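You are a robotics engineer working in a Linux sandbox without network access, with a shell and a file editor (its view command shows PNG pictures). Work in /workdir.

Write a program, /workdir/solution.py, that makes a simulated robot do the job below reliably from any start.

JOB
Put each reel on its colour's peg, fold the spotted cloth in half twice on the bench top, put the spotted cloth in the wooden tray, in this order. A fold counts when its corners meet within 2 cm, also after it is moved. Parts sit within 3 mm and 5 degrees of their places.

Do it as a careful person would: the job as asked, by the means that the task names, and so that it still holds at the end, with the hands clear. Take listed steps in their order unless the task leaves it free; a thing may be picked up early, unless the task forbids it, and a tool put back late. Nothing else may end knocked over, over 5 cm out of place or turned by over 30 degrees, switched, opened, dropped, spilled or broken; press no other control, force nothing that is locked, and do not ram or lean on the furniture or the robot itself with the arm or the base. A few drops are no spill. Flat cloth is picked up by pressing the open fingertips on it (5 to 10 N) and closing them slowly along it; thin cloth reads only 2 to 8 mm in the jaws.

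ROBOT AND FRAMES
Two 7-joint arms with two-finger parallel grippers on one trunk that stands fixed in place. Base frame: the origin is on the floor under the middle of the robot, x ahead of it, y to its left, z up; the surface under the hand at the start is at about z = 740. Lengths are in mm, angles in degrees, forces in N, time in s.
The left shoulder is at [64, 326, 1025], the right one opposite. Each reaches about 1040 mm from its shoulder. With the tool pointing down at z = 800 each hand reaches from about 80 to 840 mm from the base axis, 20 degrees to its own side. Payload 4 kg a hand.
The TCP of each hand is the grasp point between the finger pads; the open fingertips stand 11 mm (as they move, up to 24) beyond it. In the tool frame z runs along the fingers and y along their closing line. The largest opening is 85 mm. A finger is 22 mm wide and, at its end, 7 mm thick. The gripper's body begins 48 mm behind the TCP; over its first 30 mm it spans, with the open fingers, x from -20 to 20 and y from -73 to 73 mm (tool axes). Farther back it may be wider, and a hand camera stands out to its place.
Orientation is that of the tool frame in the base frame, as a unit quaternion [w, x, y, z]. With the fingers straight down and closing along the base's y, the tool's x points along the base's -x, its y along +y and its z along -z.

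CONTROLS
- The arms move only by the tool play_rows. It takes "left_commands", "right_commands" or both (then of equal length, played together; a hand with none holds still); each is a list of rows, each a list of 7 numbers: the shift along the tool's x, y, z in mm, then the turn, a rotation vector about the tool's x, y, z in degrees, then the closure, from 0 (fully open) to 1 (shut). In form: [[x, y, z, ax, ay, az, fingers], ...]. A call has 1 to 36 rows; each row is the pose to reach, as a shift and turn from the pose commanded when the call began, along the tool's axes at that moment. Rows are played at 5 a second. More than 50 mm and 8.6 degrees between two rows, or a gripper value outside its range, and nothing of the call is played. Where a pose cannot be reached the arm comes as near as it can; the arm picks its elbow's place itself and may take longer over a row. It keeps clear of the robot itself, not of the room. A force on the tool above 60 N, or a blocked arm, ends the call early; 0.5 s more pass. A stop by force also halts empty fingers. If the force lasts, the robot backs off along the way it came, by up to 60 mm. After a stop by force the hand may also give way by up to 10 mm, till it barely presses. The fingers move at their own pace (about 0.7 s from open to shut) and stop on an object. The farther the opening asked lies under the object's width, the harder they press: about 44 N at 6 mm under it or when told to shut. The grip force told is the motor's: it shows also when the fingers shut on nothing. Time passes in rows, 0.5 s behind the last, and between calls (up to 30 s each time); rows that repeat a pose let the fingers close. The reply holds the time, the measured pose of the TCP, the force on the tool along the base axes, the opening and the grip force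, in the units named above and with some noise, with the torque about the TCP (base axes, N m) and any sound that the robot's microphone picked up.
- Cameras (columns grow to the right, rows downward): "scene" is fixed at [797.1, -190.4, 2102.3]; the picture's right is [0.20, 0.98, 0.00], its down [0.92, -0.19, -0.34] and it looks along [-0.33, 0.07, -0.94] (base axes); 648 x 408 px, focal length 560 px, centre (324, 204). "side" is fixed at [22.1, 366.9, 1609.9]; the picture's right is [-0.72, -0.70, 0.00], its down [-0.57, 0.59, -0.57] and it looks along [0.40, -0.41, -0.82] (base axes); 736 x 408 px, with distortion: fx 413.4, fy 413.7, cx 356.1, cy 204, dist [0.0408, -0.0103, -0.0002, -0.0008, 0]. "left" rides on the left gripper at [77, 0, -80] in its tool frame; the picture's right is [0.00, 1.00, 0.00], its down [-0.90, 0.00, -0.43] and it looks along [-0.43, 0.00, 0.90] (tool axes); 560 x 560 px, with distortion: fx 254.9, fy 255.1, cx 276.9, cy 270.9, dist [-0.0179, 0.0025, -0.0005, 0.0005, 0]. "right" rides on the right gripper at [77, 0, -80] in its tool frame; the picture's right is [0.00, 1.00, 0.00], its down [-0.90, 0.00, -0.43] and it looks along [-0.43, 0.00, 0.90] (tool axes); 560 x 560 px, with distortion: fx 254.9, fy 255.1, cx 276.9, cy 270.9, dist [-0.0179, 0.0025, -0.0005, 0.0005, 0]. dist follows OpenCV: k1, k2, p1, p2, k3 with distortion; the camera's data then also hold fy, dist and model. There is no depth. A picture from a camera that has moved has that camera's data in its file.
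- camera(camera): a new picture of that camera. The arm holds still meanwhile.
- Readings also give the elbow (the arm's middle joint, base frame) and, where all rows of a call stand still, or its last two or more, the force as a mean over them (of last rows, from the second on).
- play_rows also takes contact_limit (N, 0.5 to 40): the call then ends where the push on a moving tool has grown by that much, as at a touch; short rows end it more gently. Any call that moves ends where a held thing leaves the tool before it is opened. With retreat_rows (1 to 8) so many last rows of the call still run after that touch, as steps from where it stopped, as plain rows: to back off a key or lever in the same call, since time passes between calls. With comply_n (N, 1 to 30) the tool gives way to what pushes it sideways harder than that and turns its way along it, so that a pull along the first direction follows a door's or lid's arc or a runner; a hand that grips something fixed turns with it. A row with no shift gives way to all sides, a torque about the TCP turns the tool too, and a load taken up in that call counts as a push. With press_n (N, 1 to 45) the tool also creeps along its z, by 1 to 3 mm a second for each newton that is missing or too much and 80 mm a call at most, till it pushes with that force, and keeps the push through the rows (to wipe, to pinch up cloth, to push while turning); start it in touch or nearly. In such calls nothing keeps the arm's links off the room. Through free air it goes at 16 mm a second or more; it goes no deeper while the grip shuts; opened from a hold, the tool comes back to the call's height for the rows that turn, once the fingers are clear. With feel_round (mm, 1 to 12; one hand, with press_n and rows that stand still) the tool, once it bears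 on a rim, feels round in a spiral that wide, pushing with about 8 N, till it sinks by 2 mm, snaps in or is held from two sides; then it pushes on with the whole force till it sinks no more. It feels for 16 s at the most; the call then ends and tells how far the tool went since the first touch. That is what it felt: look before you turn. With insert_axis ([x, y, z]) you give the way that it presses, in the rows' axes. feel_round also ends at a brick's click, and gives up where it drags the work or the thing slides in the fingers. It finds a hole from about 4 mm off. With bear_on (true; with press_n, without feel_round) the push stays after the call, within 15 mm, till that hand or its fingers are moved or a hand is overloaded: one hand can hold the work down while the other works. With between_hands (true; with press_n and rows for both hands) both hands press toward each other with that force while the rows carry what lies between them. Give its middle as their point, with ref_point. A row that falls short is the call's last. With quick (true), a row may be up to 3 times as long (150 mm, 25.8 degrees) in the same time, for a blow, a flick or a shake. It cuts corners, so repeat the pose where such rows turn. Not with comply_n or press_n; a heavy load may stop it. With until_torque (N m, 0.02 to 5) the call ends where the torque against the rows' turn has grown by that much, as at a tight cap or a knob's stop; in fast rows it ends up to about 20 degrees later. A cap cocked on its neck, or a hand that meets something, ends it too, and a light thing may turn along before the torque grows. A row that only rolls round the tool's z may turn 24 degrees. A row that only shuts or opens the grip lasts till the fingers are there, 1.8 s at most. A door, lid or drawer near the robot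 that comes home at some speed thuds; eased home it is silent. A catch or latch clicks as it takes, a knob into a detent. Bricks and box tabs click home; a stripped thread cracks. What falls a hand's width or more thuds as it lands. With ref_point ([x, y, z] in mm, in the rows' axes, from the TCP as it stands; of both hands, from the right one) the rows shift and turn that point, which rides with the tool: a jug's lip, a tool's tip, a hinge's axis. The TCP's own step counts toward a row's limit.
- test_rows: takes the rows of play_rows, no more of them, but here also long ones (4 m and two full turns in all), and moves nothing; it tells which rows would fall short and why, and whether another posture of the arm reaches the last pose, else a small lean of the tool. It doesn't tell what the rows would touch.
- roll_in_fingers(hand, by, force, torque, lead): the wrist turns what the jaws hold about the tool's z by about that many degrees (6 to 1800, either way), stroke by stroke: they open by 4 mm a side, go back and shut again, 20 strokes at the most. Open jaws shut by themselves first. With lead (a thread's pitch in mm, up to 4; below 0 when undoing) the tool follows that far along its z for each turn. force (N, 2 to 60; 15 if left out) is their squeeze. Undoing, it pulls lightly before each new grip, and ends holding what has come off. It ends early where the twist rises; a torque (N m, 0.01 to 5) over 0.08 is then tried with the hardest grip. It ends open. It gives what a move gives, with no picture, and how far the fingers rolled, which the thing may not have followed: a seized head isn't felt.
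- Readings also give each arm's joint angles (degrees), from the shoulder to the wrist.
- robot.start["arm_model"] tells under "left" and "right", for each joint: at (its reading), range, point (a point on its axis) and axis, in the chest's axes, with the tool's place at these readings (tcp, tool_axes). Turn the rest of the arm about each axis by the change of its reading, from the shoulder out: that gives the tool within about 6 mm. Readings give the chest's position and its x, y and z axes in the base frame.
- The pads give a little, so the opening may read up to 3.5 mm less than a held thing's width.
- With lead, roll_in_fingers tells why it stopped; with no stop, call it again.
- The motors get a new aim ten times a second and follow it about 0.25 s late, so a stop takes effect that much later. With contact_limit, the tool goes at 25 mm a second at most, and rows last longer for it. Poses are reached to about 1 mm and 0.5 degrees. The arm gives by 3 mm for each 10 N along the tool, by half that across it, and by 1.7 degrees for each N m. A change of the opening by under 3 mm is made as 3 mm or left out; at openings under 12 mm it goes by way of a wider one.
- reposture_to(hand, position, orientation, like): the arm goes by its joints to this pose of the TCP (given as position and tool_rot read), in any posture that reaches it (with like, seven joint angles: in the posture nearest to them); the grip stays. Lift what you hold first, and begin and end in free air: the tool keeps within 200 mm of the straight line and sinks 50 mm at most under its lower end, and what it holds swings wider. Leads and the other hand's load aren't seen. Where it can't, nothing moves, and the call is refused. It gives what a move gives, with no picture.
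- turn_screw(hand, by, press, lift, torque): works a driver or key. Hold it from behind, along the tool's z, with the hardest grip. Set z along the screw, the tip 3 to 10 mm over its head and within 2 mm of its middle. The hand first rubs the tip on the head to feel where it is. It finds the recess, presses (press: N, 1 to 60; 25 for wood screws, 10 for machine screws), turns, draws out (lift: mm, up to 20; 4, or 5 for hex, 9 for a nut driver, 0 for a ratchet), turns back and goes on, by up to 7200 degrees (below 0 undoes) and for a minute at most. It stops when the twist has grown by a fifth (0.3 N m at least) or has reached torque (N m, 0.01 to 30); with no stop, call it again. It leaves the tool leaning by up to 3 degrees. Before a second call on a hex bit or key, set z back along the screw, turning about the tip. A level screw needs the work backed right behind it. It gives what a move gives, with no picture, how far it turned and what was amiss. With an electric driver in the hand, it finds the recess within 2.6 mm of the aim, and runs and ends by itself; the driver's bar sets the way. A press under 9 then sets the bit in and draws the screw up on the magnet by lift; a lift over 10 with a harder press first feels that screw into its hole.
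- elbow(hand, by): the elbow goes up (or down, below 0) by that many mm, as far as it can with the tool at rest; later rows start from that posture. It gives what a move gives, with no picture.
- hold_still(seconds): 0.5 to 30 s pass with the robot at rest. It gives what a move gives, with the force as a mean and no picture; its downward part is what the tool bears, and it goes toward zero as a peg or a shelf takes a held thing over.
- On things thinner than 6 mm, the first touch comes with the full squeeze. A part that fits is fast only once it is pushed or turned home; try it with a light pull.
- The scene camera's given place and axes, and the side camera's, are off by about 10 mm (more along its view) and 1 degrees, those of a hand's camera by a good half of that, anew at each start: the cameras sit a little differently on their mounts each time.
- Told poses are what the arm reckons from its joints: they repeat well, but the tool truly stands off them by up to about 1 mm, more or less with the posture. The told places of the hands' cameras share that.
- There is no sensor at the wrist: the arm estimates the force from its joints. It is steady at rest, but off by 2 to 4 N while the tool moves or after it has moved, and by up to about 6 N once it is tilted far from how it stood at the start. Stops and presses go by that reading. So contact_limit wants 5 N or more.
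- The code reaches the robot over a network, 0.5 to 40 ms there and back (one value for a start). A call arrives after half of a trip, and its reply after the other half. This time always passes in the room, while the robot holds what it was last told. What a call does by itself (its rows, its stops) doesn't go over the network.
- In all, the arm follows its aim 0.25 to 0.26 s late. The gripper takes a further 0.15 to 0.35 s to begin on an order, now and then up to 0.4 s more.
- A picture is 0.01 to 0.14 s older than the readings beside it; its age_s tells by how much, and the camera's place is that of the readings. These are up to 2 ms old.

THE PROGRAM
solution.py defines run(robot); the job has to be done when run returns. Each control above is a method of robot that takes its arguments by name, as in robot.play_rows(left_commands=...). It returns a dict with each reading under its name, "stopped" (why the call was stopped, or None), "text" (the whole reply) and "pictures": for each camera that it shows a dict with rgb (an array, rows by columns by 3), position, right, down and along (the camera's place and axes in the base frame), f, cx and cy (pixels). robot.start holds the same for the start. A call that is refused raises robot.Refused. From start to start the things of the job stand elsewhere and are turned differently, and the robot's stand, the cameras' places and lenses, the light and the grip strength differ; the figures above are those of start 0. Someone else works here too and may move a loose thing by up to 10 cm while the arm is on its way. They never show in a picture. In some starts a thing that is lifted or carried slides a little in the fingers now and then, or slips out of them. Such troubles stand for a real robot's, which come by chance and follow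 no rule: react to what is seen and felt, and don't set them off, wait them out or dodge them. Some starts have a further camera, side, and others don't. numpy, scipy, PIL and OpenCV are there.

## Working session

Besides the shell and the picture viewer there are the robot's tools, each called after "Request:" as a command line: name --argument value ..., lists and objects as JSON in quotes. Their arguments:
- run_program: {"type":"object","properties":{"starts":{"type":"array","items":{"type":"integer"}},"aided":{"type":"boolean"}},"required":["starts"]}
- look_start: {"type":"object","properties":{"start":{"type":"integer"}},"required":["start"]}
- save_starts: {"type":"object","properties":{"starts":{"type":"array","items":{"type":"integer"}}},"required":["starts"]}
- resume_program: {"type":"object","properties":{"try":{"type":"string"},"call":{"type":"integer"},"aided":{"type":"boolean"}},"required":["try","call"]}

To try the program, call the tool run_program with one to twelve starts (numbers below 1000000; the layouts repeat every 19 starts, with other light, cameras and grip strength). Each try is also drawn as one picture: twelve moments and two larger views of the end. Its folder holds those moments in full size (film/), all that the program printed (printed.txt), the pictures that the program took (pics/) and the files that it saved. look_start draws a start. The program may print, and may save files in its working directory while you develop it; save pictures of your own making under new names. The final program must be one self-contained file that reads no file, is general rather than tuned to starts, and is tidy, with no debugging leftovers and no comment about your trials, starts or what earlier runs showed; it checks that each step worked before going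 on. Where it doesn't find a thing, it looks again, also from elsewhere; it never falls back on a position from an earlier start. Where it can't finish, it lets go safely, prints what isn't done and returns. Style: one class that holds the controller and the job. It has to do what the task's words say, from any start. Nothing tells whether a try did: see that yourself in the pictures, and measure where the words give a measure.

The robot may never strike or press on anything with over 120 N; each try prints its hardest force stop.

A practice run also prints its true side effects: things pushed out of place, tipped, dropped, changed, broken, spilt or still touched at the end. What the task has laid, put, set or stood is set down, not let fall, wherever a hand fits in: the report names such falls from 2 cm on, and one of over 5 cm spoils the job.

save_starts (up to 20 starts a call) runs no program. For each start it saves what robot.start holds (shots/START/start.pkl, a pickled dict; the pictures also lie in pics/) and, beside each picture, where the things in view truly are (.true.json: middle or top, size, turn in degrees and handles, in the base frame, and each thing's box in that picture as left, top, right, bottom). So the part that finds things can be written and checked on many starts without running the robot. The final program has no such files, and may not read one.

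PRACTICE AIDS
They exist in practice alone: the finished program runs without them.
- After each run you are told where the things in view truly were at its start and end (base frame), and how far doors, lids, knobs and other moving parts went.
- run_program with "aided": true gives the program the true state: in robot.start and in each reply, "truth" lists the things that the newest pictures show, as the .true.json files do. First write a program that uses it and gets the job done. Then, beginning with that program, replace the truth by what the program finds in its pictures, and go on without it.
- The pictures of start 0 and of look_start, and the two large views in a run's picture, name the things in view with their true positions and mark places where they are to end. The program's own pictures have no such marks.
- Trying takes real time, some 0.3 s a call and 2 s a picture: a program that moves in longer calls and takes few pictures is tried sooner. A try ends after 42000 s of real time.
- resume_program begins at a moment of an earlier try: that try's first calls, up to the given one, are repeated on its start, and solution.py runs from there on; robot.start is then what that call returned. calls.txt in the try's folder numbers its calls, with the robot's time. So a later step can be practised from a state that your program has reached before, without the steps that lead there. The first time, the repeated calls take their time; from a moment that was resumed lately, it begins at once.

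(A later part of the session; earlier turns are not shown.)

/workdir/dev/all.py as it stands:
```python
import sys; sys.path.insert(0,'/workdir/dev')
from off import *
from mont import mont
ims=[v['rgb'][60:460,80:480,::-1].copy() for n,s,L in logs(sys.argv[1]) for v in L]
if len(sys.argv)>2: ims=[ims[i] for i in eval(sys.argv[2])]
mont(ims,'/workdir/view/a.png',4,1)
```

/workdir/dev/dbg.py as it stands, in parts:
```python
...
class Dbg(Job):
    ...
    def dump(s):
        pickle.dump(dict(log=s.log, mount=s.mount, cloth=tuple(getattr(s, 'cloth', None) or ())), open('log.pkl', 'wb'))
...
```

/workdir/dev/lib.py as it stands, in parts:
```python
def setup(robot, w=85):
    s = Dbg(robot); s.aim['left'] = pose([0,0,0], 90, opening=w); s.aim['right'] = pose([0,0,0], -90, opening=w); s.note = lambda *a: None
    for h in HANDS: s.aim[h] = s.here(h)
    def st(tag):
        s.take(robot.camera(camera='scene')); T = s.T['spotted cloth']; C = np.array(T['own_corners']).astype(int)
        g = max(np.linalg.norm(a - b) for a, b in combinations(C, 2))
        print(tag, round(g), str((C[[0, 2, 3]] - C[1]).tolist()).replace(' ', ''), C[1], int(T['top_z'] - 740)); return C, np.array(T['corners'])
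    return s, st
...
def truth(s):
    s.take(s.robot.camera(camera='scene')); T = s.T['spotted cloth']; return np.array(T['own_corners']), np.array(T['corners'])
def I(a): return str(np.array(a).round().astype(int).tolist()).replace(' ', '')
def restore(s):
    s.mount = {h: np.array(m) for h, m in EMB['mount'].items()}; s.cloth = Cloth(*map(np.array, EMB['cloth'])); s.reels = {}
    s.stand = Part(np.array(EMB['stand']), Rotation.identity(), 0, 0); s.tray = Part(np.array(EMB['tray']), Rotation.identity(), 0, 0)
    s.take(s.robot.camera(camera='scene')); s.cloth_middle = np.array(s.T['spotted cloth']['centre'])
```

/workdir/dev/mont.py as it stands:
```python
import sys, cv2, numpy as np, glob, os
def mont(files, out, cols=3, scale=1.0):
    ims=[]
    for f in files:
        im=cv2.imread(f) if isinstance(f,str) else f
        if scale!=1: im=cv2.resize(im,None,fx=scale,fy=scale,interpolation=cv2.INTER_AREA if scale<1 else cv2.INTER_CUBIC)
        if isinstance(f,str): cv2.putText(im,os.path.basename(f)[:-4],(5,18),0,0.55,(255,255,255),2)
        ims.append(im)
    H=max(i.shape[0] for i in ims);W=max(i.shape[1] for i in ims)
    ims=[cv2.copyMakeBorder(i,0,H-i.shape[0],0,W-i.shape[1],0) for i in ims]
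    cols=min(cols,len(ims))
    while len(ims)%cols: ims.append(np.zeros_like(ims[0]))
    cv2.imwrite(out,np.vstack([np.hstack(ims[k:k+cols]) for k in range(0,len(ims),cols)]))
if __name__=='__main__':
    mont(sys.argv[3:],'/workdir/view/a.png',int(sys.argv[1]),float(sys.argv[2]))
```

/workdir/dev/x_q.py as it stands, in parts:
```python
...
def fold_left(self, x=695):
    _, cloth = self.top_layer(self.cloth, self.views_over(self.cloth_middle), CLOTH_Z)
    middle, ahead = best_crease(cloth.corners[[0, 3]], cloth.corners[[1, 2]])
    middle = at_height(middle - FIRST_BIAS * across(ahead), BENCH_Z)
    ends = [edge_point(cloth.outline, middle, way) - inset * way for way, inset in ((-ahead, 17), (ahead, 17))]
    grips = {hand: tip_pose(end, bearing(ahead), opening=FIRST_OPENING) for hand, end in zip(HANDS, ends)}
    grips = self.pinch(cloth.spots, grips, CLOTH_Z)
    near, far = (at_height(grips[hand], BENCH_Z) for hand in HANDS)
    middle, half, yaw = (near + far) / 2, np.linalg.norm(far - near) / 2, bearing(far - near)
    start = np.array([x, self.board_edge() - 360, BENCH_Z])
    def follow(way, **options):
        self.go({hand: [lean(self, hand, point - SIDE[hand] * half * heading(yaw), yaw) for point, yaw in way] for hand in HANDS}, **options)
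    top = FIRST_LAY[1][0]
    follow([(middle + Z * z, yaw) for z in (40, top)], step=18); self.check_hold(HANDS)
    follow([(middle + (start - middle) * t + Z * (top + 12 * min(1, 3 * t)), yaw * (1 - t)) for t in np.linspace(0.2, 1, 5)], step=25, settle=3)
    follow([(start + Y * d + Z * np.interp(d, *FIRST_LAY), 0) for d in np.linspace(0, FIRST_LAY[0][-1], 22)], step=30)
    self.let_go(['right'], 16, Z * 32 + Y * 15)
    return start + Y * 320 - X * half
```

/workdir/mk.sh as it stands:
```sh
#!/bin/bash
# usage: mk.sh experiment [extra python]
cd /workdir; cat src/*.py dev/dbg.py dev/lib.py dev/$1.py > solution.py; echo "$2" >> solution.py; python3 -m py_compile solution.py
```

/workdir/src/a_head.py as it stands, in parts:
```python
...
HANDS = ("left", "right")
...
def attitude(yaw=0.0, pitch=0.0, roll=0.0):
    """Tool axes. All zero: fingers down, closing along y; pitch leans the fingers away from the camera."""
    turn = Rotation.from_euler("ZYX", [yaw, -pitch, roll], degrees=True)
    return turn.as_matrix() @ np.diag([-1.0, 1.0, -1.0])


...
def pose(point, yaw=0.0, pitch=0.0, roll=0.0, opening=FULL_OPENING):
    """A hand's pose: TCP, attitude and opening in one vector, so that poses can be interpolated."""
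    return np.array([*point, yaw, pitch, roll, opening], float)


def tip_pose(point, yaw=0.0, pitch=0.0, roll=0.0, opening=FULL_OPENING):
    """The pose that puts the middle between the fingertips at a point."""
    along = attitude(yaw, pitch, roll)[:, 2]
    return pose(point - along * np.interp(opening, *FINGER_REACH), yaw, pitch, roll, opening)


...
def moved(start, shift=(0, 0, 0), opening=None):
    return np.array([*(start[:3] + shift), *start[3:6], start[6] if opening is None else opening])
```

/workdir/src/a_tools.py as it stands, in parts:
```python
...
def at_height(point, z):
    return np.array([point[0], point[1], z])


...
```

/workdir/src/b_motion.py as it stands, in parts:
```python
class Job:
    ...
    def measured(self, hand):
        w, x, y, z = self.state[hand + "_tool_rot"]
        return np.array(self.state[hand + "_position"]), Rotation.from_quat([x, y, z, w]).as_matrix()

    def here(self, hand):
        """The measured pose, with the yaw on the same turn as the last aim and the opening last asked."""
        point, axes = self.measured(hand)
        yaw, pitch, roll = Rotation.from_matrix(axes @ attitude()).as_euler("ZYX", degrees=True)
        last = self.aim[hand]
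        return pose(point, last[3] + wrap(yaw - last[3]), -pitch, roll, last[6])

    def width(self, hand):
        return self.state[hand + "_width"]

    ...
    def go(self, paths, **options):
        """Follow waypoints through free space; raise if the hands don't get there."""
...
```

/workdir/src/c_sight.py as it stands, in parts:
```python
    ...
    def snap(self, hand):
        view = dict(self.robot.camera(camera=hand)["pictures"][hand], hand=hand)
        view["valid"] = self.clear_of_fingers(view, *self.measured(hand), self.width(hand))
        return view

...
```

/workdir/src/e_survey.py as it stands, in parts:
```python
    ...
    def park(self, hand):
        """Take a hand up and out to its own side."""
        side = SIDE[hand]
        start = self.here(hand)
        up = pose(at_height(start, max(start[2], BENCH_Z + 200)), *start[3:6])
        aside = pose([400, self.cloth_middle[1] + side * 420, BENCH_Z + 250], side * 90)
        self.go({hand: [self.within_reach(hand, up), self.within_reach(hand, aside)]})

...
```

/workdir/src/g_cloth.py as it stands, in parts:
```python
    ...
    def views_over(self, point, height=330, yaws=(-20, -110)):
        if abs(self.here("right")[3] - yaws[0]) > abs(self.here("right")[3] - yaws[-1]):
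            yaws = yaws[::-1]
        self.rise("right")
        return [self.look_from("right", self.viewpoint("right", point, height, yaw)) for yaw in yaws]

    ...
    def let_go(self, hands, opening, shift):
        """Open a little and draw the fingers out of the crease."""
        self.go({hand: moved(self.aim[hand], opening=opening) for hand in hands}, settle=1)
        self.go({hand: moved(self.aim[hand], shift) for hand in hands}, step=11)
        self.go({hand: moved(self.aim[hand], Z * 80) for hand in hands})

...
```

Request:
resume_program --try "039_start3" --call 45 --aided true

```text
start 3: the program ran to its end; ended at 128 s after 32 calls; force stops 0; side effects: cover cloth is still touched; picture: runs/068_start3/film.png
truly, at the start (base frame, mm): red waxed thread reel middle [385.0, 145.0, 769.0], turned -90.0 degrees; yellow waxed thread reel middle [543.0, 57.0, 760.0], turned -76.0 degrees; blue waxed thread reel middle [217.0, 138.0, 754.0], turned -93.0 degrees; green waxed thread reel middle [313.0, 200.0, 760.0], turned -44.0 degrees; black waxed thread reel middle [444.0, 145.0, 769.0], turned -90.0 degrees; spotted cloth middle [462.0, -204.0, 741.0], its own corners [[321.0, -5.0, 741.0], [295.0, -366.0, 741.0], [594.0, -396.0, 741.0], [620.0, -35.0, 742.0]], 100% lying open; bench top top [585.0, -255.0, 740.0], turned -90.0 degrees; sewing tray top [384.0, -513.0, 745.0], turned -85.0 degrees; reel stand middle [385.0, 60.0, 771.0], turned -90.0 degrees; reel board middle [385.0, 100.0, 747.0], turned -90.0 degrees; wooden tray middle [384.0, -513.0, 752.0], turned -85.0 degrees
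truly, at the end (base frame, mm): red waxed thread reel middle [385.0, 145.0, 769.0], turned -90.0 degrees; yellow waxed thread reel middle [543.0, 57.0, 760.0], turned -76.0 degrees; blue waxed thread reel middle [217.0, 138.0, 754.0], turned -93.0 degrees; green waxed thread reel middle [313.0, 200.0, 760.0], turned -44.0 degrees; black waxed thread reel middle [444.0, 145.0, 769.0], turned -90.0 degrees; spotted cloth middle [678.0, -76.0, 782.0], its own corners [[542.0, -61.0, 741.0], [552.0, -68.0, 745.0], [808.0, -160.0, 741.0], [802.0, -145.0, 741.0]], 34% lying open; bench top top [585.0, -255.0, 740.0], turned -90.0 degrees; sewing tray top [384.0, -513.0, 745.0], turned -85.0 degrees; reel stand middle [385.0, 60.0, 771.0], turned -90.0 degrees; reel board middle [385.0, 100.0, 747.0], turned -90.0 degrees; wooden tray middle [384.0, -513.0, 752.0], turned -85.0 degrees
w [2.2, 2.2]
w [2.2, 2.2]
[560,-25,740] [[544,-192,741],[550,-191,743],[849,-176,741],[842,-162,741]]
[[-21,-141,1],[-14,-137,3],[285,-153,1],[279,-139,1]]
[570,-118,752]
w 0.0 [[-45,-1,-22],[-41,4,-16]]
w 0.0 [[-6,-90,25],[-6,-78,29]]
```

```bash
cd /workdir && rm view/a.png; python3 dev/all.py '068*' '[-4,-3,-2,-1]'; tail -20 runs/068_start3/calls.txt | tr '\n' ';'
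```

```text
58 95.9 s play_rows;59 98.6 s play_rows;60 102.8 s play_rows;61 107.8 s play_rows;62 109.2 s play_rows;63 110.8 s play_rows;64 112.1 s play_rows;65 112.1 s camera;66 115.5 s play_rows;67 115.5 s camera;68 121.5 s play_rows;69 121.5 s camera;70 123.7 s play_rows;71 123.7 s camera;72 126.2 s play_rows;73 126.3 s camera;74 126.3 s camera;75 128.2 s play_rows;76 128.3 s camera;77 128.3 s camera;
```

View /workdir/view/a.png

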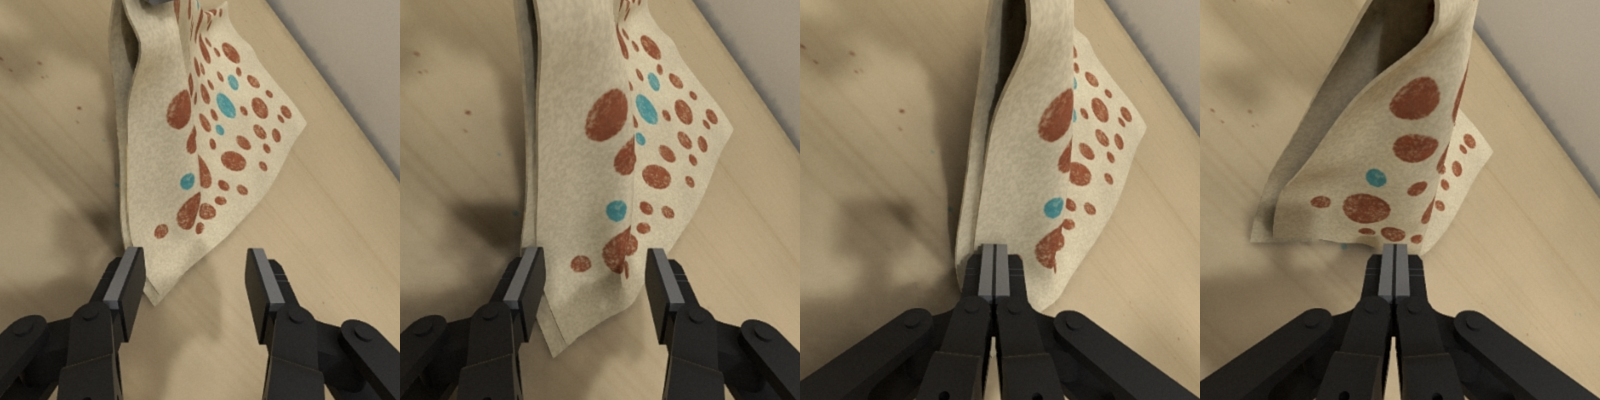

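```bash
cd /workdir && python3 - <<'EOF'
s=open('dev/x_q.py').read()
s=s.replace("x=695","x=555, out=140").replace("""    self.let_go(['right'], 16, Z * 32 + Y * 15)
    return start + Y * 320 - X * half""","""    print('lay', I(truth(self)[0]))
    follow([(start + Y * 320 + X * d + Z * 9, 0) for d in np.linspace(0, out, 4)], step=20)
    self.let_go(['right'], 16, Z * 32 + Y * 15)
    return start + Y * 320 + X * (out - half)""")
open('dev/x_q.py','w').write(s)
EOF
cat > dev/x_u.py <<'EOF'
P = dict(YAW=-104, PITCH=-25, ROLL=48, DEPTH=24, H=88, DX=8, DY=12, W=50, Y0=62, Y1=118, TZ=11)
def clamp(s, A):
    _, n, f = attitude(YAW, PITCH, ROLL).T
    s.go({'left': [tip_pose(A + [DX * t, -DY * t ** 2, H * t], 0, 0, -35 * t, 0) for t in np.linspace(.2, 1, 5)]}, step=15, settle=4)
    C, B = truth(s); print(I(C - A))
    jaw = lambda point, w: tip_pose(point + n * w / 2, YAW, PITCH, ROLL, w)
    entry, end = A + [DEPTH - 12, -Y0, TZ + 3], A + [DEPTH - 15, -Y1, TZ]
    s.go({'right': [pose([570, -300, 860], -100, -30, 25), jaw(entry - 42 * f - 30 * Y, W), jaw(entry - 42 * f, W)]}, settle=2); s.snap('right')
    s.go({'right': jaw(entry, W)}, step=12, settle=2); s.snap('right')
    s.go({'right': jaw(end, W)}, step=10, settle=2); s.snap('right')
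    s.go({'right': jaw(end + n * 4, 0)}, least=6, settle=4); s.snap('right')
    C, B = truth(s); t, R = s.measured('right'); print('w', s.width('right'), I((C[:2] - t) @ R - [0, 0, 24]))
def run(robot):
    s, st = setup(robot); restore(s); s.check_hold = lambda hands: print('w', [s.width(h) for h in hands]); globals().update(P)
    try:
        A = fold_left(s); C, B = truth(s); print(I(A), I(C))
        clamp(s, A)
    finally: s.dump()
EOF
./mk.sh x_u "$(cat dev/emb3.py dev/x_q.py)"
```

```text
(no output)
```

Request:
resume_program --try "039_start3" --call 45 --aided true

```text
start 3: the program ran to its end; ended at 130 s after 33 calls; force stops 0; side effects: cover cloth is still touched; picture: runs/069_start3/film.png
truly, at the start (base frame, mm): red waxed thread reel middle [385.0, 145.0, 769.0], turned -90.0 degrees; yellow waxed thread reel middle [543.0, 57.0, 760.0], turned -76.0 degrees; blue waxed thread reel middle [217.0, 138.0, 754.0], turned -93.0 degrees; green waxed thread reel middle [313.0, 200.0, 760.0], turned -44.0 degrees; black waxed thread reel middle [444.0, 145.0, 769.0], turned -90.0 degrees; spotted cloth middle [462.0, -204.0, 741.0], its own corners [[321.0, -5.0, 741.0], [295.0, -366.0, 741.0], [594.0, -396.0, 741.0], [620.0, -35.0, 742.0]], 100% lying open; bench top top [585.0, -255.0, 740.0], turned -90.0 degrees; sewing tray top [384.0, -513.0, 745.0], turned -85.0 degrees; reel stand middle [385.0, 60.0, 771.0], turned -90.0 degrees; reel board middle [385.0, 100.0, 747.0], turned -90.0 degrees; wooden tray middle [384.0, -513.0, 752.0], turned -85.0 degrees
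truly, at the end (base frame, mm): red waxed thread reel middle [385.0, 145.0, 769.0], turned -90.0 degrees; yellow waxed thread reel middle [543.0, 57.0, 760.0], turned -76.0 degrees; blue waxed thread reel middle [217.0, 138.0, 754.0], turned -93.0 degrees; green waxed thread reel middle [313.0, 200.0, 760.0], turned -44.0 degrees; black waxed thread reel middle [444.0, 145.0, 769.0], turned -90.0 degrees; spotted cloth middle [679.0, -93.0, 754.0], its own corners [[515.0, -156.0, 741.0], [523.0, -156.0, 743.0], [820.0, -185.0, 743.0], [815.0, -179.0, 741.0]], 47% lying open; bench top top [585.0, -255.0, 740.0], turned -90.0 degrees; sewing tray top [384.0, -513.0, 745.0], turned -85.0 degrees; reel stand middle [385.0, 60.0, 771.0], turned -90.0 degrees; reel board middle [385.0, 100.0, 747.0], turned -90.0 degrees; wooden tray middle [384.0, -513.0, 752.0], turned -85.0 degrees
w [2.2, 2.2]
w [2.2, 2.2]
lay [[393,-192,741],[399,-189,743],[699,-191,743],[693,-185,741]]
[560,-25,740] [[530,-188,741],[536,-185,743],[836,-192,743],[830,-185,741]]
[[-44,-141,1],[-38,-138,3],[261,-161,3],[256,-154,1]]
w 0.0 [[-28,-36,-38],[-25,-30,-33]]
```

```bash
cd /workdir && rm view/a.png; python3 dev/all.py '069*' '[-4,-3,-2,-1]'; tail -20 runs/069_start3/calls.txt | tr '\n' ';'
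```

```text
59 99.0 s play_rows;60 102.1 s play_rows;61 107.1 s play_rows;62 107.1 s camera;63 109.7 s play_rows;64 111.1 s play_rows;65 112.5 s play_rows;66 113.8 s play_rows;67 113.8 s camera;68 117.1 s play_rows;69 117.1 s camera;70 123.0 s play_rows;71 123.0 s camera;72 124.7 s play_rows;73 124.8 s camera;74 126.9 s play_rows;75 126.9 s camera;76 129.5 s play_rows;77 129.5 s camera;78 129.5 s camera;
```

View /workdir/view/a.png

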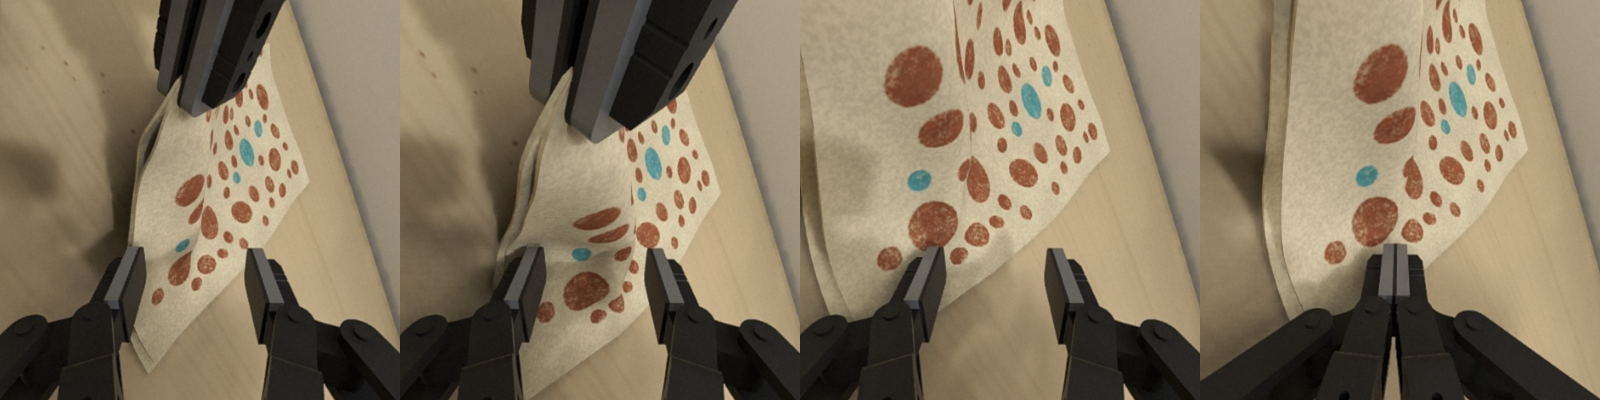

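```bash
cd /workdir && cat > dev/x_u.py <<'EOF'
P = dict(YAW=-104, PITCH=-22, ROLL=50, H=95, DX=0, DY=5, W=50, Y0=58, Y1=104, TZ=12, X0=-3, X1=-12)
def clamp(s, A):
    _, n, f = attitude(YAW, PITCH, ROLL).T
    s.go({'left': [tip_pose(A + [DX * t, -DY * t ** 2, H * t], 0, 0, -45 * t, 0) for t in np.linspace(.2, 1, 5)]}, step=15, settle=4)
    C, B = truth(s); print(I(C - A))
    jaw = lambda point, w: tip_pose(point + n * w / 2, YAW, PITCH, ROLL, w)
    entry, end = A + [X0, -Y0, TZ], A + [X1, -Y1, TZ]
    s.go({'right': [pose([570, -300, 860], -100, -30, 25), jaw(entry + [-45, -30, 30], W), jaw(entry - 48 * X, W)]}, settle=2); s.snap('right')
    s.go({'right': jaw(entry, W)}, step=12, settle=2); s.snap('right')
    s.go({'right': jaw(end, W)}, step=10, settle=2); s.snap('right')
    s.go({'right': jaw(end + n * 4, 0)}, least=6, settle=4); s.snap('right')
    C, B = truth(s); t, R = s.measured('right'); print('w', s.width('right'), I((C[:2] - t) @ R - [0, 0, 24]))
def run(robot):
    s, st = setup(robot); restore(s); s.aim['left'][6] = 0; s.aim['left'][3] = 0; s.aim['right'][3] = 0; globals().update(P)
    try:
        A = at_height(s.here('left'), 740); clamp(s, A)
    finally: s.dump()
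EOF
./mk.sh x_u "$(cat dev/emb3.py dev/x_q.py)"
```

```text
(no output)
```

Request:
resume_program --try "069_start3" --call 66 --aided true

```text
start 3: the program ran to its end; ended at 130 s after 12 calls; force stops 0; side effects: cover cloth is still touched; picture: runs/070_start3/film.png
truly, at the start (base frame, mm): red waxed thread reel middle [385.0, 145.0, 769.0], turned -90.0 degrees; yellow waxed thread reel middle [543.0, 57.0, 760.0], turned -76.0 degrees; blue waxed thread reel middle [217.0, 138.0, 754.0], turned -93.0 degrees; green waxed thread reel middle [313.0, 200.0, 760.0], turned -44.0 degrees; black waxed thread reel middle [444.0, 145.0, 769.0], turned -90.0 degrees; spotted cloth middle [462.0, -204.0, 741.0], its own corners [[321.0, -5.0, 741.0], [295.0, -366.0, 741.0], [594.0, -396.0, 741.0], [620.0, -35.0, 742.0]], 100% lying open; bench top top [585.0, -255.0, 740.0], turned -90.0 degrees; sewing tray top [384.0, -513.0, 745.0], turned -85.0 degrees; reel stand middle [385.0, 60.0, 771.0], turned -90.0 degrees; reel board middle [385.0, 100.0, 747.0], turned -90.0 degrees; wooden tray middle [384.0, -513.0, 752.0], turned -85.0 degrees
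truly, at the end (base frame, mm): red waxed thread reel middle [385.0, 145.0, 769.0], turned -90.0 degrees; yellow waxed thread reel middle [543.0, 57.0, 760.0], turned -76.0 degrees; blue waxed thread reel middle [217.0, 138.0, 754.0], turned -93.0 degrees; green waxed thread reel middle [313.0, 200.0, 760.0], turned -44.0 degrees; black waxed thread reel middle [444.0, 145.0, 769.0], turned -90.0 degrees; spotted cloth middle [666.0, -87.0, 758.0], its own corners [[510.0, -168.0, 754.0], [518.0, -169.0, 764.0], [808.0, -177.0, 743.0], [803.0, -170.0, 741.0]], 45% lying open; bench top top [585.0, -255.0, 740.0], turned -90.0 degrees; sewing tray top [384.0, -513.0, 745.0], turned -85.0 degrees; reel stand middle [385.0, 60.0, 771.0], turned -90.0 degrees; reel board middle [385.0, 100.0, 747.0], turned -90.0 degrees; wooden tray middle [384.0, -513.0, 752.0], turned -85.0 degrees
[[-56,-127,1],[-49,-124,3],[249,-153,3],[244,-146,1]]
w 2.2 [[-43,-7,-34],[-38,5,-34]]
```

```bash
cd /workdir && rm view/a.png; python3 dev/all.py '070*' '[-4,-3,-2,-1]'; tail -5 runs/070_start3/calls.txt | tr '\n' ';'
```

```text
74 127.0 s play_rows;75 127.1 s camera;76 129.6 s play_rows;77 129.6 s camera;78 129.7 s camera;
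```

View /workdir/view/a.png

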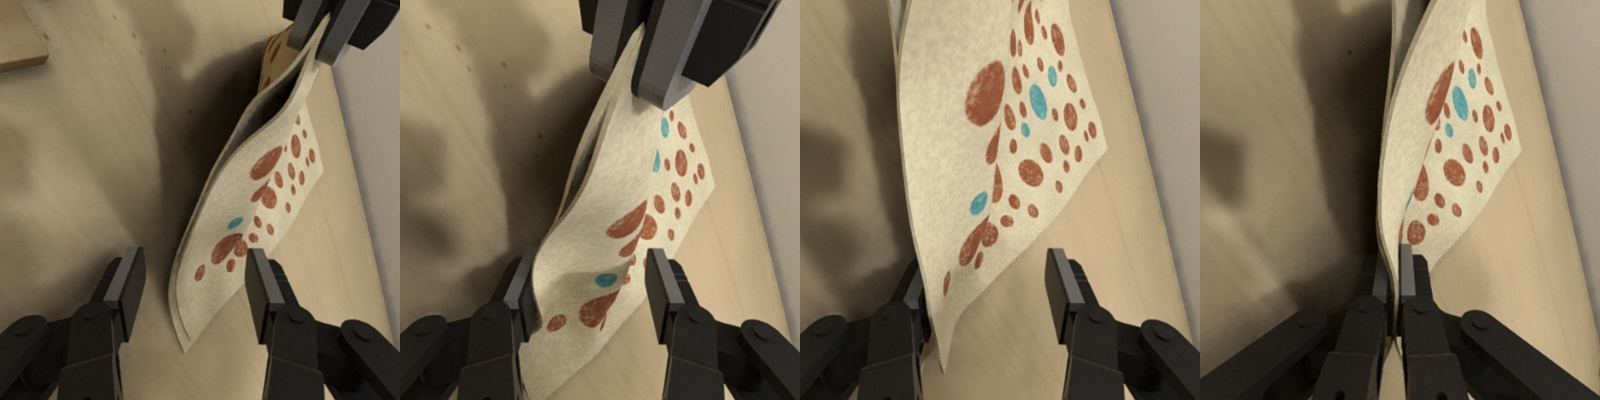

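```bash
cd /workdir && cat > dev/x_v.py <<'EOF'
Q = dict(XS=410, YS=-215, SPAN=121, GX=0, GY=0)
def both(p, down, lroll, lpitch, w=0):
    u = X * np.cos(np.radians(down)) - Z * np.sin(np.radians(down))
    return {'left': tip_pose(p + SPAN * Y - 17 * u, 0, lpitch, lroll, w), 'right': tip_pose(p, -90, -4, 90 - down, w)}
def slay(s, st):
    def follow(way, **k): s.go({h: [both(*p)[h] for p in way] for h in HANDS}, **k)
    def tip(h): p, R = s.measured(h); return p + R[:, 2] * 24
    t, R = s.measured('right'); C, _ = truth(s); local = (C[:2].mean(0) - tip('right')) @ R
    p = tip('right'); start = np.array([XS, YS, 740.])
    s.go({h: [moved(s.here(h), Z * 15), both(at_height(p, 850), 45, -65, -25)[h]] for h in HANDS}, step=15)
    follow([(at_height(p, 950) + 30 * X, 60, -75, -50), (at_height(p, 1030) + 30 * X, 70, -78, -65), (start + Z * 292, 70, -78, -65)], step=25, settle=4); C, _ = truth(s); print('hang', I(C - start)); s.snap('right')
    follow([(start + X * d + Z * z, 70, -78, -65) for d, z in ((15, 275), (110, 245), (175, 195), (240, 130))], step=25, settle=2); C, _ = truth(s); print('drag', I(C - start)); s.snap('right')
    goal = at_height(C[2:].mean(0), 740) + [-local[2] + GX, -local[0] + GY, 0]; print(I(goal), I(local))
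    follow([(goal + X * 85 + Z * 108, 62, -68, -45), (goal + X * 35 + Z * 68, 55, -55, -25)], step=18, settle=1); s.snap('right')
    follow([(goal + X * 10 + Z * 35, 52, -48, -15), (goal + Z * 14, 52, -45, -10)], step=10, settle=2); st('down'); s.snap('right')
    follow([(goal + Z * 16, 52, -45, -10, 16)], settle=1); s.snap('right')
    s.go({h: moved(s.aim[h], -attitude(*s.aim[h][3:6])[:, 2] * 45) for h in HANDS}, step=10); C, _ = st('end'); s.snap('right')
    s.go({'left': moved(s.aim['left'], Z * 120 + Y * 100), 'right': moved(s.aim['right'], Z * 60 + X * 30)}); s.cloth_middle = at_height(C.mean(0), 745) + [70, 80, 0]
    s.park('left'); s.views_over(s.cloth_middle, 200, (-90,))
def run(robot):
    s, st = setup(robot, 0); restore(s); s.aim['left'][3] = 0; globals().update(Q)
    try: slay(s, st)
    finally: s.dump()
EOF
./mk.sh x_v "$(cat dev/emb3.py)"
```

```text
(no output)
```

Request:
resume_program --try "070_start3" --call 76 --aided true

```text
start 3: the program ran to its end; ended at 158 s after 23 calls; force stops 0; side effects: none; picture: runs/071_start3/film.png
truly, at the start (base frame, mm): red waxed thread reel middle [385.0, 145.0, 769.0], turned -90.0 degrees; yellow waxed thread reel middle [543.0, 57.0, 760.0], turned -76.0 degrees; blue waxed thread reel middle [217.0, 138.0, 754.0], turned -93.0 degrees; green waxed thread reel middle [313.0, 200.0, 760.0], turned -44.0 degrees; black waxed thread reel middle [444.0, 145.0, 769.0], turned -90.0 degrees; spotted cloth middle [462.0, -204.0, 741.0], its own corners [[321.0, -5.0, 741.0], [295.0, -366.0, 741.0], [594.0, -396.0, 741.0], [620.0, -35.0, 742.0]], 100% lying open; bench top top [585.0, -255.0, 740.0], turned -90.0 degrees; sewing tray top [384.0, -513.0, 745.0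], turned -85.0 degrees; reel stand middle [385.0, 60.0, 771.0], turned -90.0 degrees; reel board middle [385.0, 100.0, 747.0], turned -90.0 degrees; wooden tray middle [384.0, -513.0, 752.0], turned -85.0 degrees
truly, at the end (base frame, mm): red waxed thread reel middle [385.0, 145.0, 769.0], turned -90.0 degrees; yellow waxed thread reel middle [543.0, 57.0, 760.0], turned -76.0 degrees; blue waxed thread reel middle [217.0, 138.0, 754.0], turned -93.0 degrees; green waxed thread reel middle [313.0, 200.0, 760.0], turned -44.0 degrees; black waxed thread reel middle [444.0, 145.0, 769.0], turned -90.0 degrees; spotted cloth middle [553.0, -167.0, 745.0], its own corners [[485.0, -261.0, 744.0], [491.0, -258.0, 746.0], [490.0, -264.0, 741.0], [487.0, -248.0, 742.0]], 28% lying open; bench top top [585.0, -255.0, 740.0], turned -90.0 degrees; sewing tray top [384.0, -513.0, 745.0], turned -85.0 degrees; reel board middle [385.0, 100.0, 747.0], turned -90.0 degrees; reel stand middle [385.0, 60.0, 771.0], turned -90.0 degrees; wooden tray middle [384.0, -513.0, 752.0], turned -85.0 degrees
hang [[-13,-47,320],[-7,-40,323],[1,-47,35],[-7,-30,37]]
drag [[225,-45,156],[231,-38,159],[80,-49,1],[77,-33,4]]
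[522,-215,740] [-41,-1,-34]
down 43 [[-6,-6,-5],[-15,-9,-39],[-18,7,-36]] [ 505 -255  780] 46
end 16 [[-6,-3,-2],[-1,-6,-5],[-4,10,-4]] [ 491 -258  746] 23
```

```bash
cd /workdir && rm view/a.png; python3 dev/all.py '071*'
```

```text
(no output)
```

View /workdir/view/a.png

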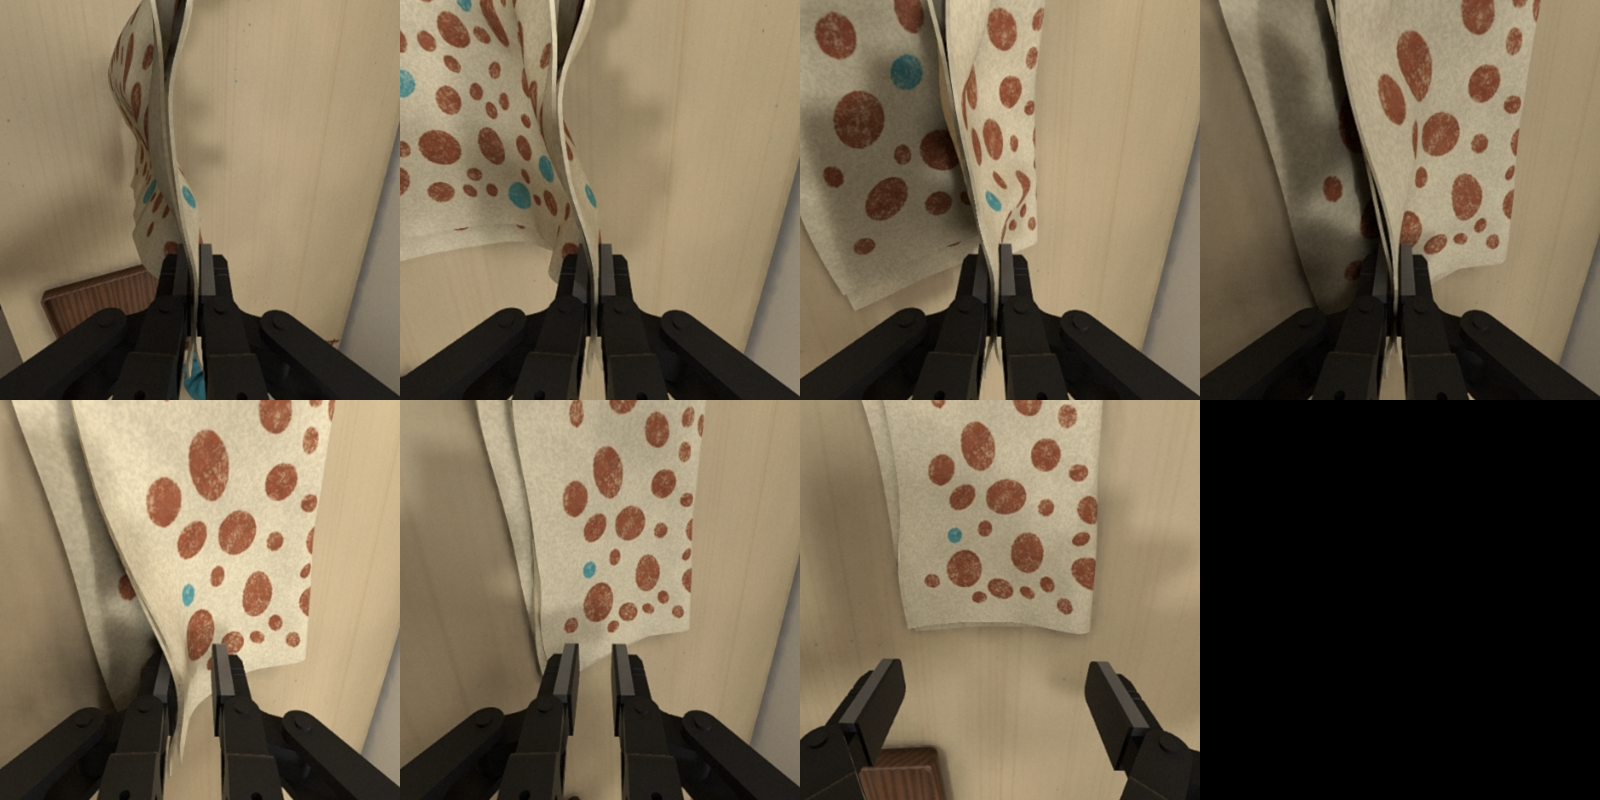

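```bash
cd /workdir && cat src/f_reels.py; grep -n "def " src/d_parts.py; sed -n '/def find_tray/,$p' src/d_parts.py
```

```text
    # ------------------------------------------------------------------ the reels

    def seat(self, colour):
        """The middle of a reel that sits on its peg."""
        return self.stand.place + self.stand.turn.apply([(COLOURS.index(colour) - 2) * PEG_PITCH, 0, REEL_LENGTH / 2])

    def views_around(self, point, height, yaws=(270, 180, 90), pitch=14):
        if abs(self.here("left")[3] - yaws[0]) > abs(self.here("left")[3] - yaws[-1]):
            yaws = yaws[::-1]
        self.rise("left")
        return [self.look_from("left", self.viewpoint("left", point, height, yaw, pitch)) for yaw in yaws]

    def rise(self, hand, z=CARRY_Z):
        start = self.here(hand)
        if start[2] < z - 5:
            self.go({hand: moved(start, Z * (z - start[2]))})

    def locate_stand(self):
        for offset in ((-30, 300), (0, 450), (150, 300), (-150, 300), (0, -400)):
            middle = self.cloth_middle + [*offset, 0]
            self.stand = self.find_stand(self.views_around(middle, 330, (240, 120), 5), middle)
            if self.stand:
                return
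        raise self.Trouble("the reel stand is nowhere to be seen")

    def is_seated(self, colour, views):
        shape = reel_shape(colour)
        reel = self.fit(shape[shape[:, 2] > 5], views, self.seat(colour), self.stand.turn, [1, 1, 0.5, 0, 0, 0], 4)
        return reel.fit > 0.4 and np.linalg.norm(reel.place - self.seat(colour)) < 5

    def survey_stand(self):
        """Note the stand's pose and which reels sit on their pegs. Gives the views."""
        views = self.views_around(self.stand.place + 55 * Y, 250)
        self.seated = [colour for colour in COLOURS if self.is_seated(colour, views)]
        if not self.seated:
            self.stand = self.find_stand(views, self.stand.place) or self.stand
        empty = [colour for colour in COLOURS if colour not in self.seated]
        if len(empty) > 2:
            self.stand = self.fit(stand_shape(empty), views, self.stand.place, self.stand.turn, [2, 2, 2, 4, 1, 1], 16)
        return views

    def survey_reels(self):
        """Note where the reels are that don't sit on their pegs."""
        views = [self.without_stand(view) for view in self.survey_stand()]
        self.reels = {colour: self.find_reel(colour, views, self.stand.place + 70 * Y, 260)
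                      for colour in COLOURS if colour not in self.seated}

    def clearance(self, target, ignored=None):
        """How far the gripper at a pose keeps from the bench, the board, the pegs and the reels."""
        points = target[:3] + hand_surface(target[6]) @ attitude(*target[3:6]).T
        local = self.stand.turn.inv().apply(points - self.stand.place)
        over_board = np.all(np.abs(points[:, :2] - self.stand.place[:2] - [0, 40]) < [145, 90], axis=1)
        gaps = [4 + points[:, 2] - np.where(over_board, BOARD_Z, BENCH_Z),
                np.linalg.norm((np.abs(local - [0, 0, -7]) - [120, 20, 7]).clip(0), axis=1)]
        bodies = [(reel.place, reel.turn, REEL_RADIUS) for colour, reel in self.reels.items() if reel and colour != ignored]
        bodies += [(self.seat(colour), self.stand.turn, REEL_RADIUS if colour in self.seated else 4) for colour in COLOURS]
        for place, turn, radius in bodies:
            local = turn.inv().apply(points - place)
            gaps.append(np.hypot((np.linalg.norm(local[:, :2], axis=1) - radius).clip(0),
                                 (np.abs(local[:, 2]) - REEL_LENGTH / 2).clip(0)))
        return min(gap.min() for gap in gaps)

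    def comfortable(self, hand, target):
        """Whether the arm is neither cramped nor stretched at a pose and above it."""
        lengths = [np.linalg.norm(self.stretch(hand, moved(target, Z * z))) for z in (0, 90)]
        return 268 < min(lengths) and max(lengths) < 720

    def best_pose(self, choices, ignored=None):
        """Of (pose, drawback) pairs, the left hand's reachable pose with the best clearance less drawback."""
        rated = [(min(self.clearance(target, ignored), 12) - drawback, target)
                 for target, drawback in choices if self.comfortable("left", target)]
        for rating, target in sorted(rated, key=lambda pair: -pair[0])[:8]:
            if self.clearance(target, ignored) > 1 and self.can_reach({"left": [moved(target, Z * 90), target]}):
                return target
        raise self.Trouble("no room for the hand")

    def grip_for(self, colour):
        """A standing reel is taken by its top, a lying one aslant so that it can be turned upright."""
        reel = self.reels[colour]
        axis = reel.turn.apply(Z)
        if abs(axis[2]) > 0.75:
            yaws = range(-20, 300, 10) if axis[2] > 0.99 else (bearing(axis) + np.array([70, 90, 270, 290])) % 360
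            return self.best_pose([(pose(reel.place + 16 * axis, yaw, pitch, opening=46), abs(yaw - 180) / 60 + abs(pitch) / 4)
                                   for yaw in yaws for pitch in (0, -12, 12, -24, 24)], colour)
        yaws = (bearing(axis) + np.array([0, 180]) + 40) % 360 - 40
        return self.best_pose([(corner_pose(reel.place - 11 * Z - 6 * np.sign(pitch) * heading(yaw), yaw, pitch, opening=44), drawback)
                               for yaw in yaws for pitch, drawback in ((32, 0), (-50, 2), (24, 4), (-42, 6))], colour)

    def still_there(self, colour, view):
        reel = self.reels[colour]
        again = self.fit(reel_shape(colour), [self.without_stand(view)], reel.place, reel.turn, [2, 2, 0, 0, 0, 0], 8)
        self.note("again", colour, again)
        return again.fit > 0.3 and np.linalg.norm(again.place - reel.place) < 4

    def pick(self, colour):
        """Grip a reel, and note its place and axis in the tool's frame."""
        grip, reel = self.grip_for(colour), self.reels[colour]
        self.rise("left")
        self.go({"left": pose(at_height(grip, CARRY_Z), *grip[3:6])})
        if not self.still_there(colour, self.look_from("left", moved(grip, Z * 48, FULL_OPENING))):
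            raise self.Trouble(f"the {colour} reel has moved")
        self.go({"left": moved(grip, Z * 42)}, settle=2)
        if self.play({"left": grip}, step=6, contact_limit=10):
            raise self.Trouble(f"the hand met something on its way to the {colour} reel")
        self.go({"left": moved(grip, opening=24)}, settle=1)
        if not self.holds_reel():
            raise self.Trouble(f"the {colour} reel was missed")
        tcp, axes = self.measured("left")
        self.held = (reel.place - tcp) @ axes * [1, 0, 1], unit(reel.turn.apply(Z) @ axes * [1, 0, 1])

    def holds_reel(self):
        return 25.5 < self.width("left") < 33

    def upright_pose(self, middle, yaw, opening=24):
        """The hand's pose that holds the reel upright with its middle at a point."""
        offset, axis = self.held
        pitch = np.clip(wrap(np.degrees(np.arctan2(axis[0], axis[2])), 180), -54, 34)
        return pose(middle - attitude(yaw, pitch) @ offset, yaw, pitch, opening=opening)

    def carry_reel(self, target):
        self.rise("left")
        self.go({"left": [pose(at_height(target, CARRY_Z), *target[3:]), target]}, settle=1)
        if not self.holds_reel():
            raise self.Trouble("the reel slipped out of the fingers")

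    def release(self, opening=44):
        start = self.here("left")
        self.go({"left": moved(start, opening=opening)}, settle=1)
        self.go({"left": moved(start, Z * 45, opening)}, step=15)

    def stand_up(self, colour):
        """Stand the held reel on a free place of the bench."""
        here = self.here("left")
        choices = []
        for x, y in product((-90, -30, 30, 90, 150), (165, 215)):
            middle = at_height(self.stand.place + [x, y, 0], BENCH_Z + REEL_LENGTH / 2)
            others = [np.linalg.norm(reel.place - middle) for c, reel in self.reels.items() if reel and c != colour]
            if min(others, default=99) > 62 and self.comfortable("left", pose(middle + 16 * Z)):
                way = np.linalg.norm(middle - here[:3]) / 200
                choices += [(self.upright_pose(middle, yaw, 44), way + abs(yaw - here[3]) / 60)
                            for yaw in range(-20, 300, 20)]
        target = moved(self.best_pose(choices, colour), opening=24)
        self.carry_reel(moved(target, Z * 16))
        self.play({"left": moved(target, Z * -8)}, step=2, contact_limit=6)
        tcp, axes = self.measured("left")
        self.release()
        place = at_height(tcp + axes @ self.held[0], BENCH_Z + REEL_LENGTH / 2)
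        self.reels[colour] = Part(place, Rotation.identity(), 0, 0)

    def set_on_peg(self, colour):
        """Lower the held reel onto its peg. Where it meets the peg's tip, lift it and try a little to the side."""
        row = bearing(self.stand.turn.apply(X))
        choices = [(self.upright_pose(self.seat(colour), (row + yaw + 40) % 360 - 40, 40), abs(yaw - 180) / 60)
                   for yaw in (0, 20, 140, 160, 180, 200, 220)]
        target = moved(self.best_pose(choices, colour), opening=24)
        self.carry_reel(moved(target, Z * (PEG_LENGTH + 5)))
        self.note("carried", colour, self.held)
        for k, shift in enumerate(PEG_SEARCH):
            trial = moved(target, attitude(target[3]) @ [shift.real, shift.imag, 0])
            self.go({"left": pose(at_height(trial, self.here("left")[2]), *trial[3:])}, settle=1)
            stop = self.play({"left": moved(trial, Z * -7)}, step=2.5, contact_limit=6)
            if not stop or not self.holds_reel():
                break
            if self.here("left")[2] < target[2] + PEG_LENGTH / 2:
                self.note("inserted", colour, (k, self.here("left")[:3] - target[:3]))
                self.release(40)
                self.seated.append(colour)
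                del self.reels[colour]
                return
            self.go({"left": moved(self.here("left"), Z * 4)})
        raise self.Trouble(f"the {colour} reel does not go onto its peg")

    def put_reel(self, colour):
        try:
            self.pick(colour)
            if abs(self.reels[colour].turn.apply(Z)[2]) > 0.99:
                self.set_on_peg(colour)
            else:
                self.stand_up(colour)
        except self.Trouble:
            if self.aim["left"][6] < 30 and self.holds_reel():
                self.stand_up(colour)
            raise

    def right_stand(self):
        """Take a stand that lies on its side by its middle peg, and turn it up onto the place where its base was."""
        axis = self.stand.turn.apply(Z)
        peg, base = self.stand.place + 18 * axis, self.stand.place - 14 * axis
        yaw = (bearing(axis) + 220) % 360 - 40
        grip = corner_pose(peg - 8 * Z - 3 * heading(yaw), yaw, 34, opening=22)
        self.rise("left")
        self.go({"left": [pose(at_height(grip, CARRY_Z), *grip[3:]), moved(grip, Z * 42)]}, settle=2)
        if self.play({"left": grip}, step=6, contact_limit=10):
            raise self.Trouble("the hand met something on its way to the stand")
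        self.go({"left": moved(grip, opening=0)}, settle=1)
        tcp, axes = self.measured("left")
        way = []
        for angle in np.radians(np.linspace(0, 88, 9)):
            point = at_height(peg + (base - peg) * np.sin(angle), BOARD_Z + 10 + 20 * np.cos(angle) + 32 * np.sin(angle))
            pitch = grip[4] - np.degrees(angle)
            way.append(pose(point - attitude(yaw, pitch) @ ((peg - tcp) @ axes), yaw, pitch, opening=0))
        self.go({"left": way}, step=6, turn=5)
        self.play({"left": moved(way[-1], Z * -14)}, step=2, contact_limit=6)
        self.release(22)

    def nudge_stand(self):
        """Push a stand that rides on a rail of its frame toward its low side, so that it drops in."""
        row, axis = self.stand.turn.apply([X, Z])
        push = across(row) * np.sign(across(row) @ axis)
        start = tip_pose(at_height(self.stand.place - 38 * push, BOARD_Z + 9), bearing(push) % 360, opening=70)
        self.rise("left")
        self.go({"left": [pose(at_height(start, CARRY_Z), *start[3:]), moved(start, Z * 30)]}, settle=1)
        if not self.play({"left": start}, step=6, contact_limit=10):
            self.play({"left": moved(start, 17 * push)}, step=2, contact_limit=10)
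        self.go({"left": moved(start, Z * 60)}, step=15)

    def draw_cloth_clear(self):
        """Slide the cloth along its diagonal, away from the stand."""
        corner = min(self.cloth.corners, key=lambda corner: np.linalg.norm(corner - self.stand.place))
        way = unit(self.cloth_middle - corner)
        start = tip_pose(at_height(self.cloth_middle + 130 * way, BENCH_Z), bearing(way), opening=60)
        self.park("left")
        self.go({"right": [moved(start, Z * 120), moved(start, Z * 22)]})
        self.touch_down({"right": start})
        self.play({"right": moved(self.here("right"), 48 * way)}, step=4, press_n=7)
        self.go({"right": moved(self.here("right"), Z * 100)}, step=20)
        self.park("right")

    def seat_stand(self):
        """A stand that is out of its frame is put back, once the cloth is out from under it."""
        for attempt in range(4):
            self.survey_stand()
            lean = np.degrees(np.arccos(self.stand.turn.apply(Z)[2]))
            self.note("lean", lean)
            if lean < 4:
                return
            if attempt == 0:
                self.draw_cloth_clear()
            elif lean > 45:
                self.right_stand()
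            else:
                self.nudge_stand()

    def put_reels(self):
        for _ in range(14):
            try:
                self.survey_reels()
                if not self.reels:
                    return
                found = [colour for colour, reel in self.reels.items() if reel] or self.search_reels()
                for colour in sorted(found, key=lambda colour: self.reels[colour].place[1]):
                    self.put_reel(colour)
            except self.Trouble as trouble:
                print(f"Trying again: {trouble}.")
        raise self.Trouble("not all reels are on their pegs")

    def search_reels(self):
        """Look farther afield for reels that were not seen around the stand. Gives the colours found."""
        for offset in ((0, 220), (0, -150), (220, 50), (-100, 50), (0, -350)):
            middle = self.stand.place + [*offset, 0]
            views = [self.without_stand(view) for view in self.views_around(middle, 230)]
            self.reels = {colour: self.find_reel(colour, views, middle, 200) for colour in self.reels}
            if any(self.reels.values()):
                return [colour for colour, reel in self.reels.items() if reel]
        raise self.Trouble(f"the {' and '.join(self.reels)} reel is nowhere to be seen")
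4:    def maps(self, view):
9:    def agreement(self, shape, views, places, turns):
24:    def fit(self, shape, views, place, turn, spread, rounds=12):
39:    def likely_places(self, views, channel, middle, half, z):
54:    def best_fit(self, shape, views, guesses, spread, keep=2):
61:    def find_stand(self, views, middle):
77:    def without_stand(self, view):
87:    def settled(self, colour, views, reel):
100:    def plausible(self, views, reel):
107:    def find_reel(self, colour, views, middle, half):
119:    def find_tray(self, views, middle):
    def find_tray(self, views, middle):
        """The tray's rim, with its x along its longer sides; or None."""
        turns = [Rotation.from_euler("z", yaw, degrees=True) for yaw in (-20, 0, 20)]
        guesses = [(at_height(middle + [x, y, 0], TRAY_Z), turn)
                   for x, y in product(range(-210, 211, 15), repeat=2) for turn in turns]
        tray = self.best_fit(tray_shape(), views, guesses, [8, 8, 0, 0, 0, 6])
        return tray if tray.fit > 0.45 else None
```

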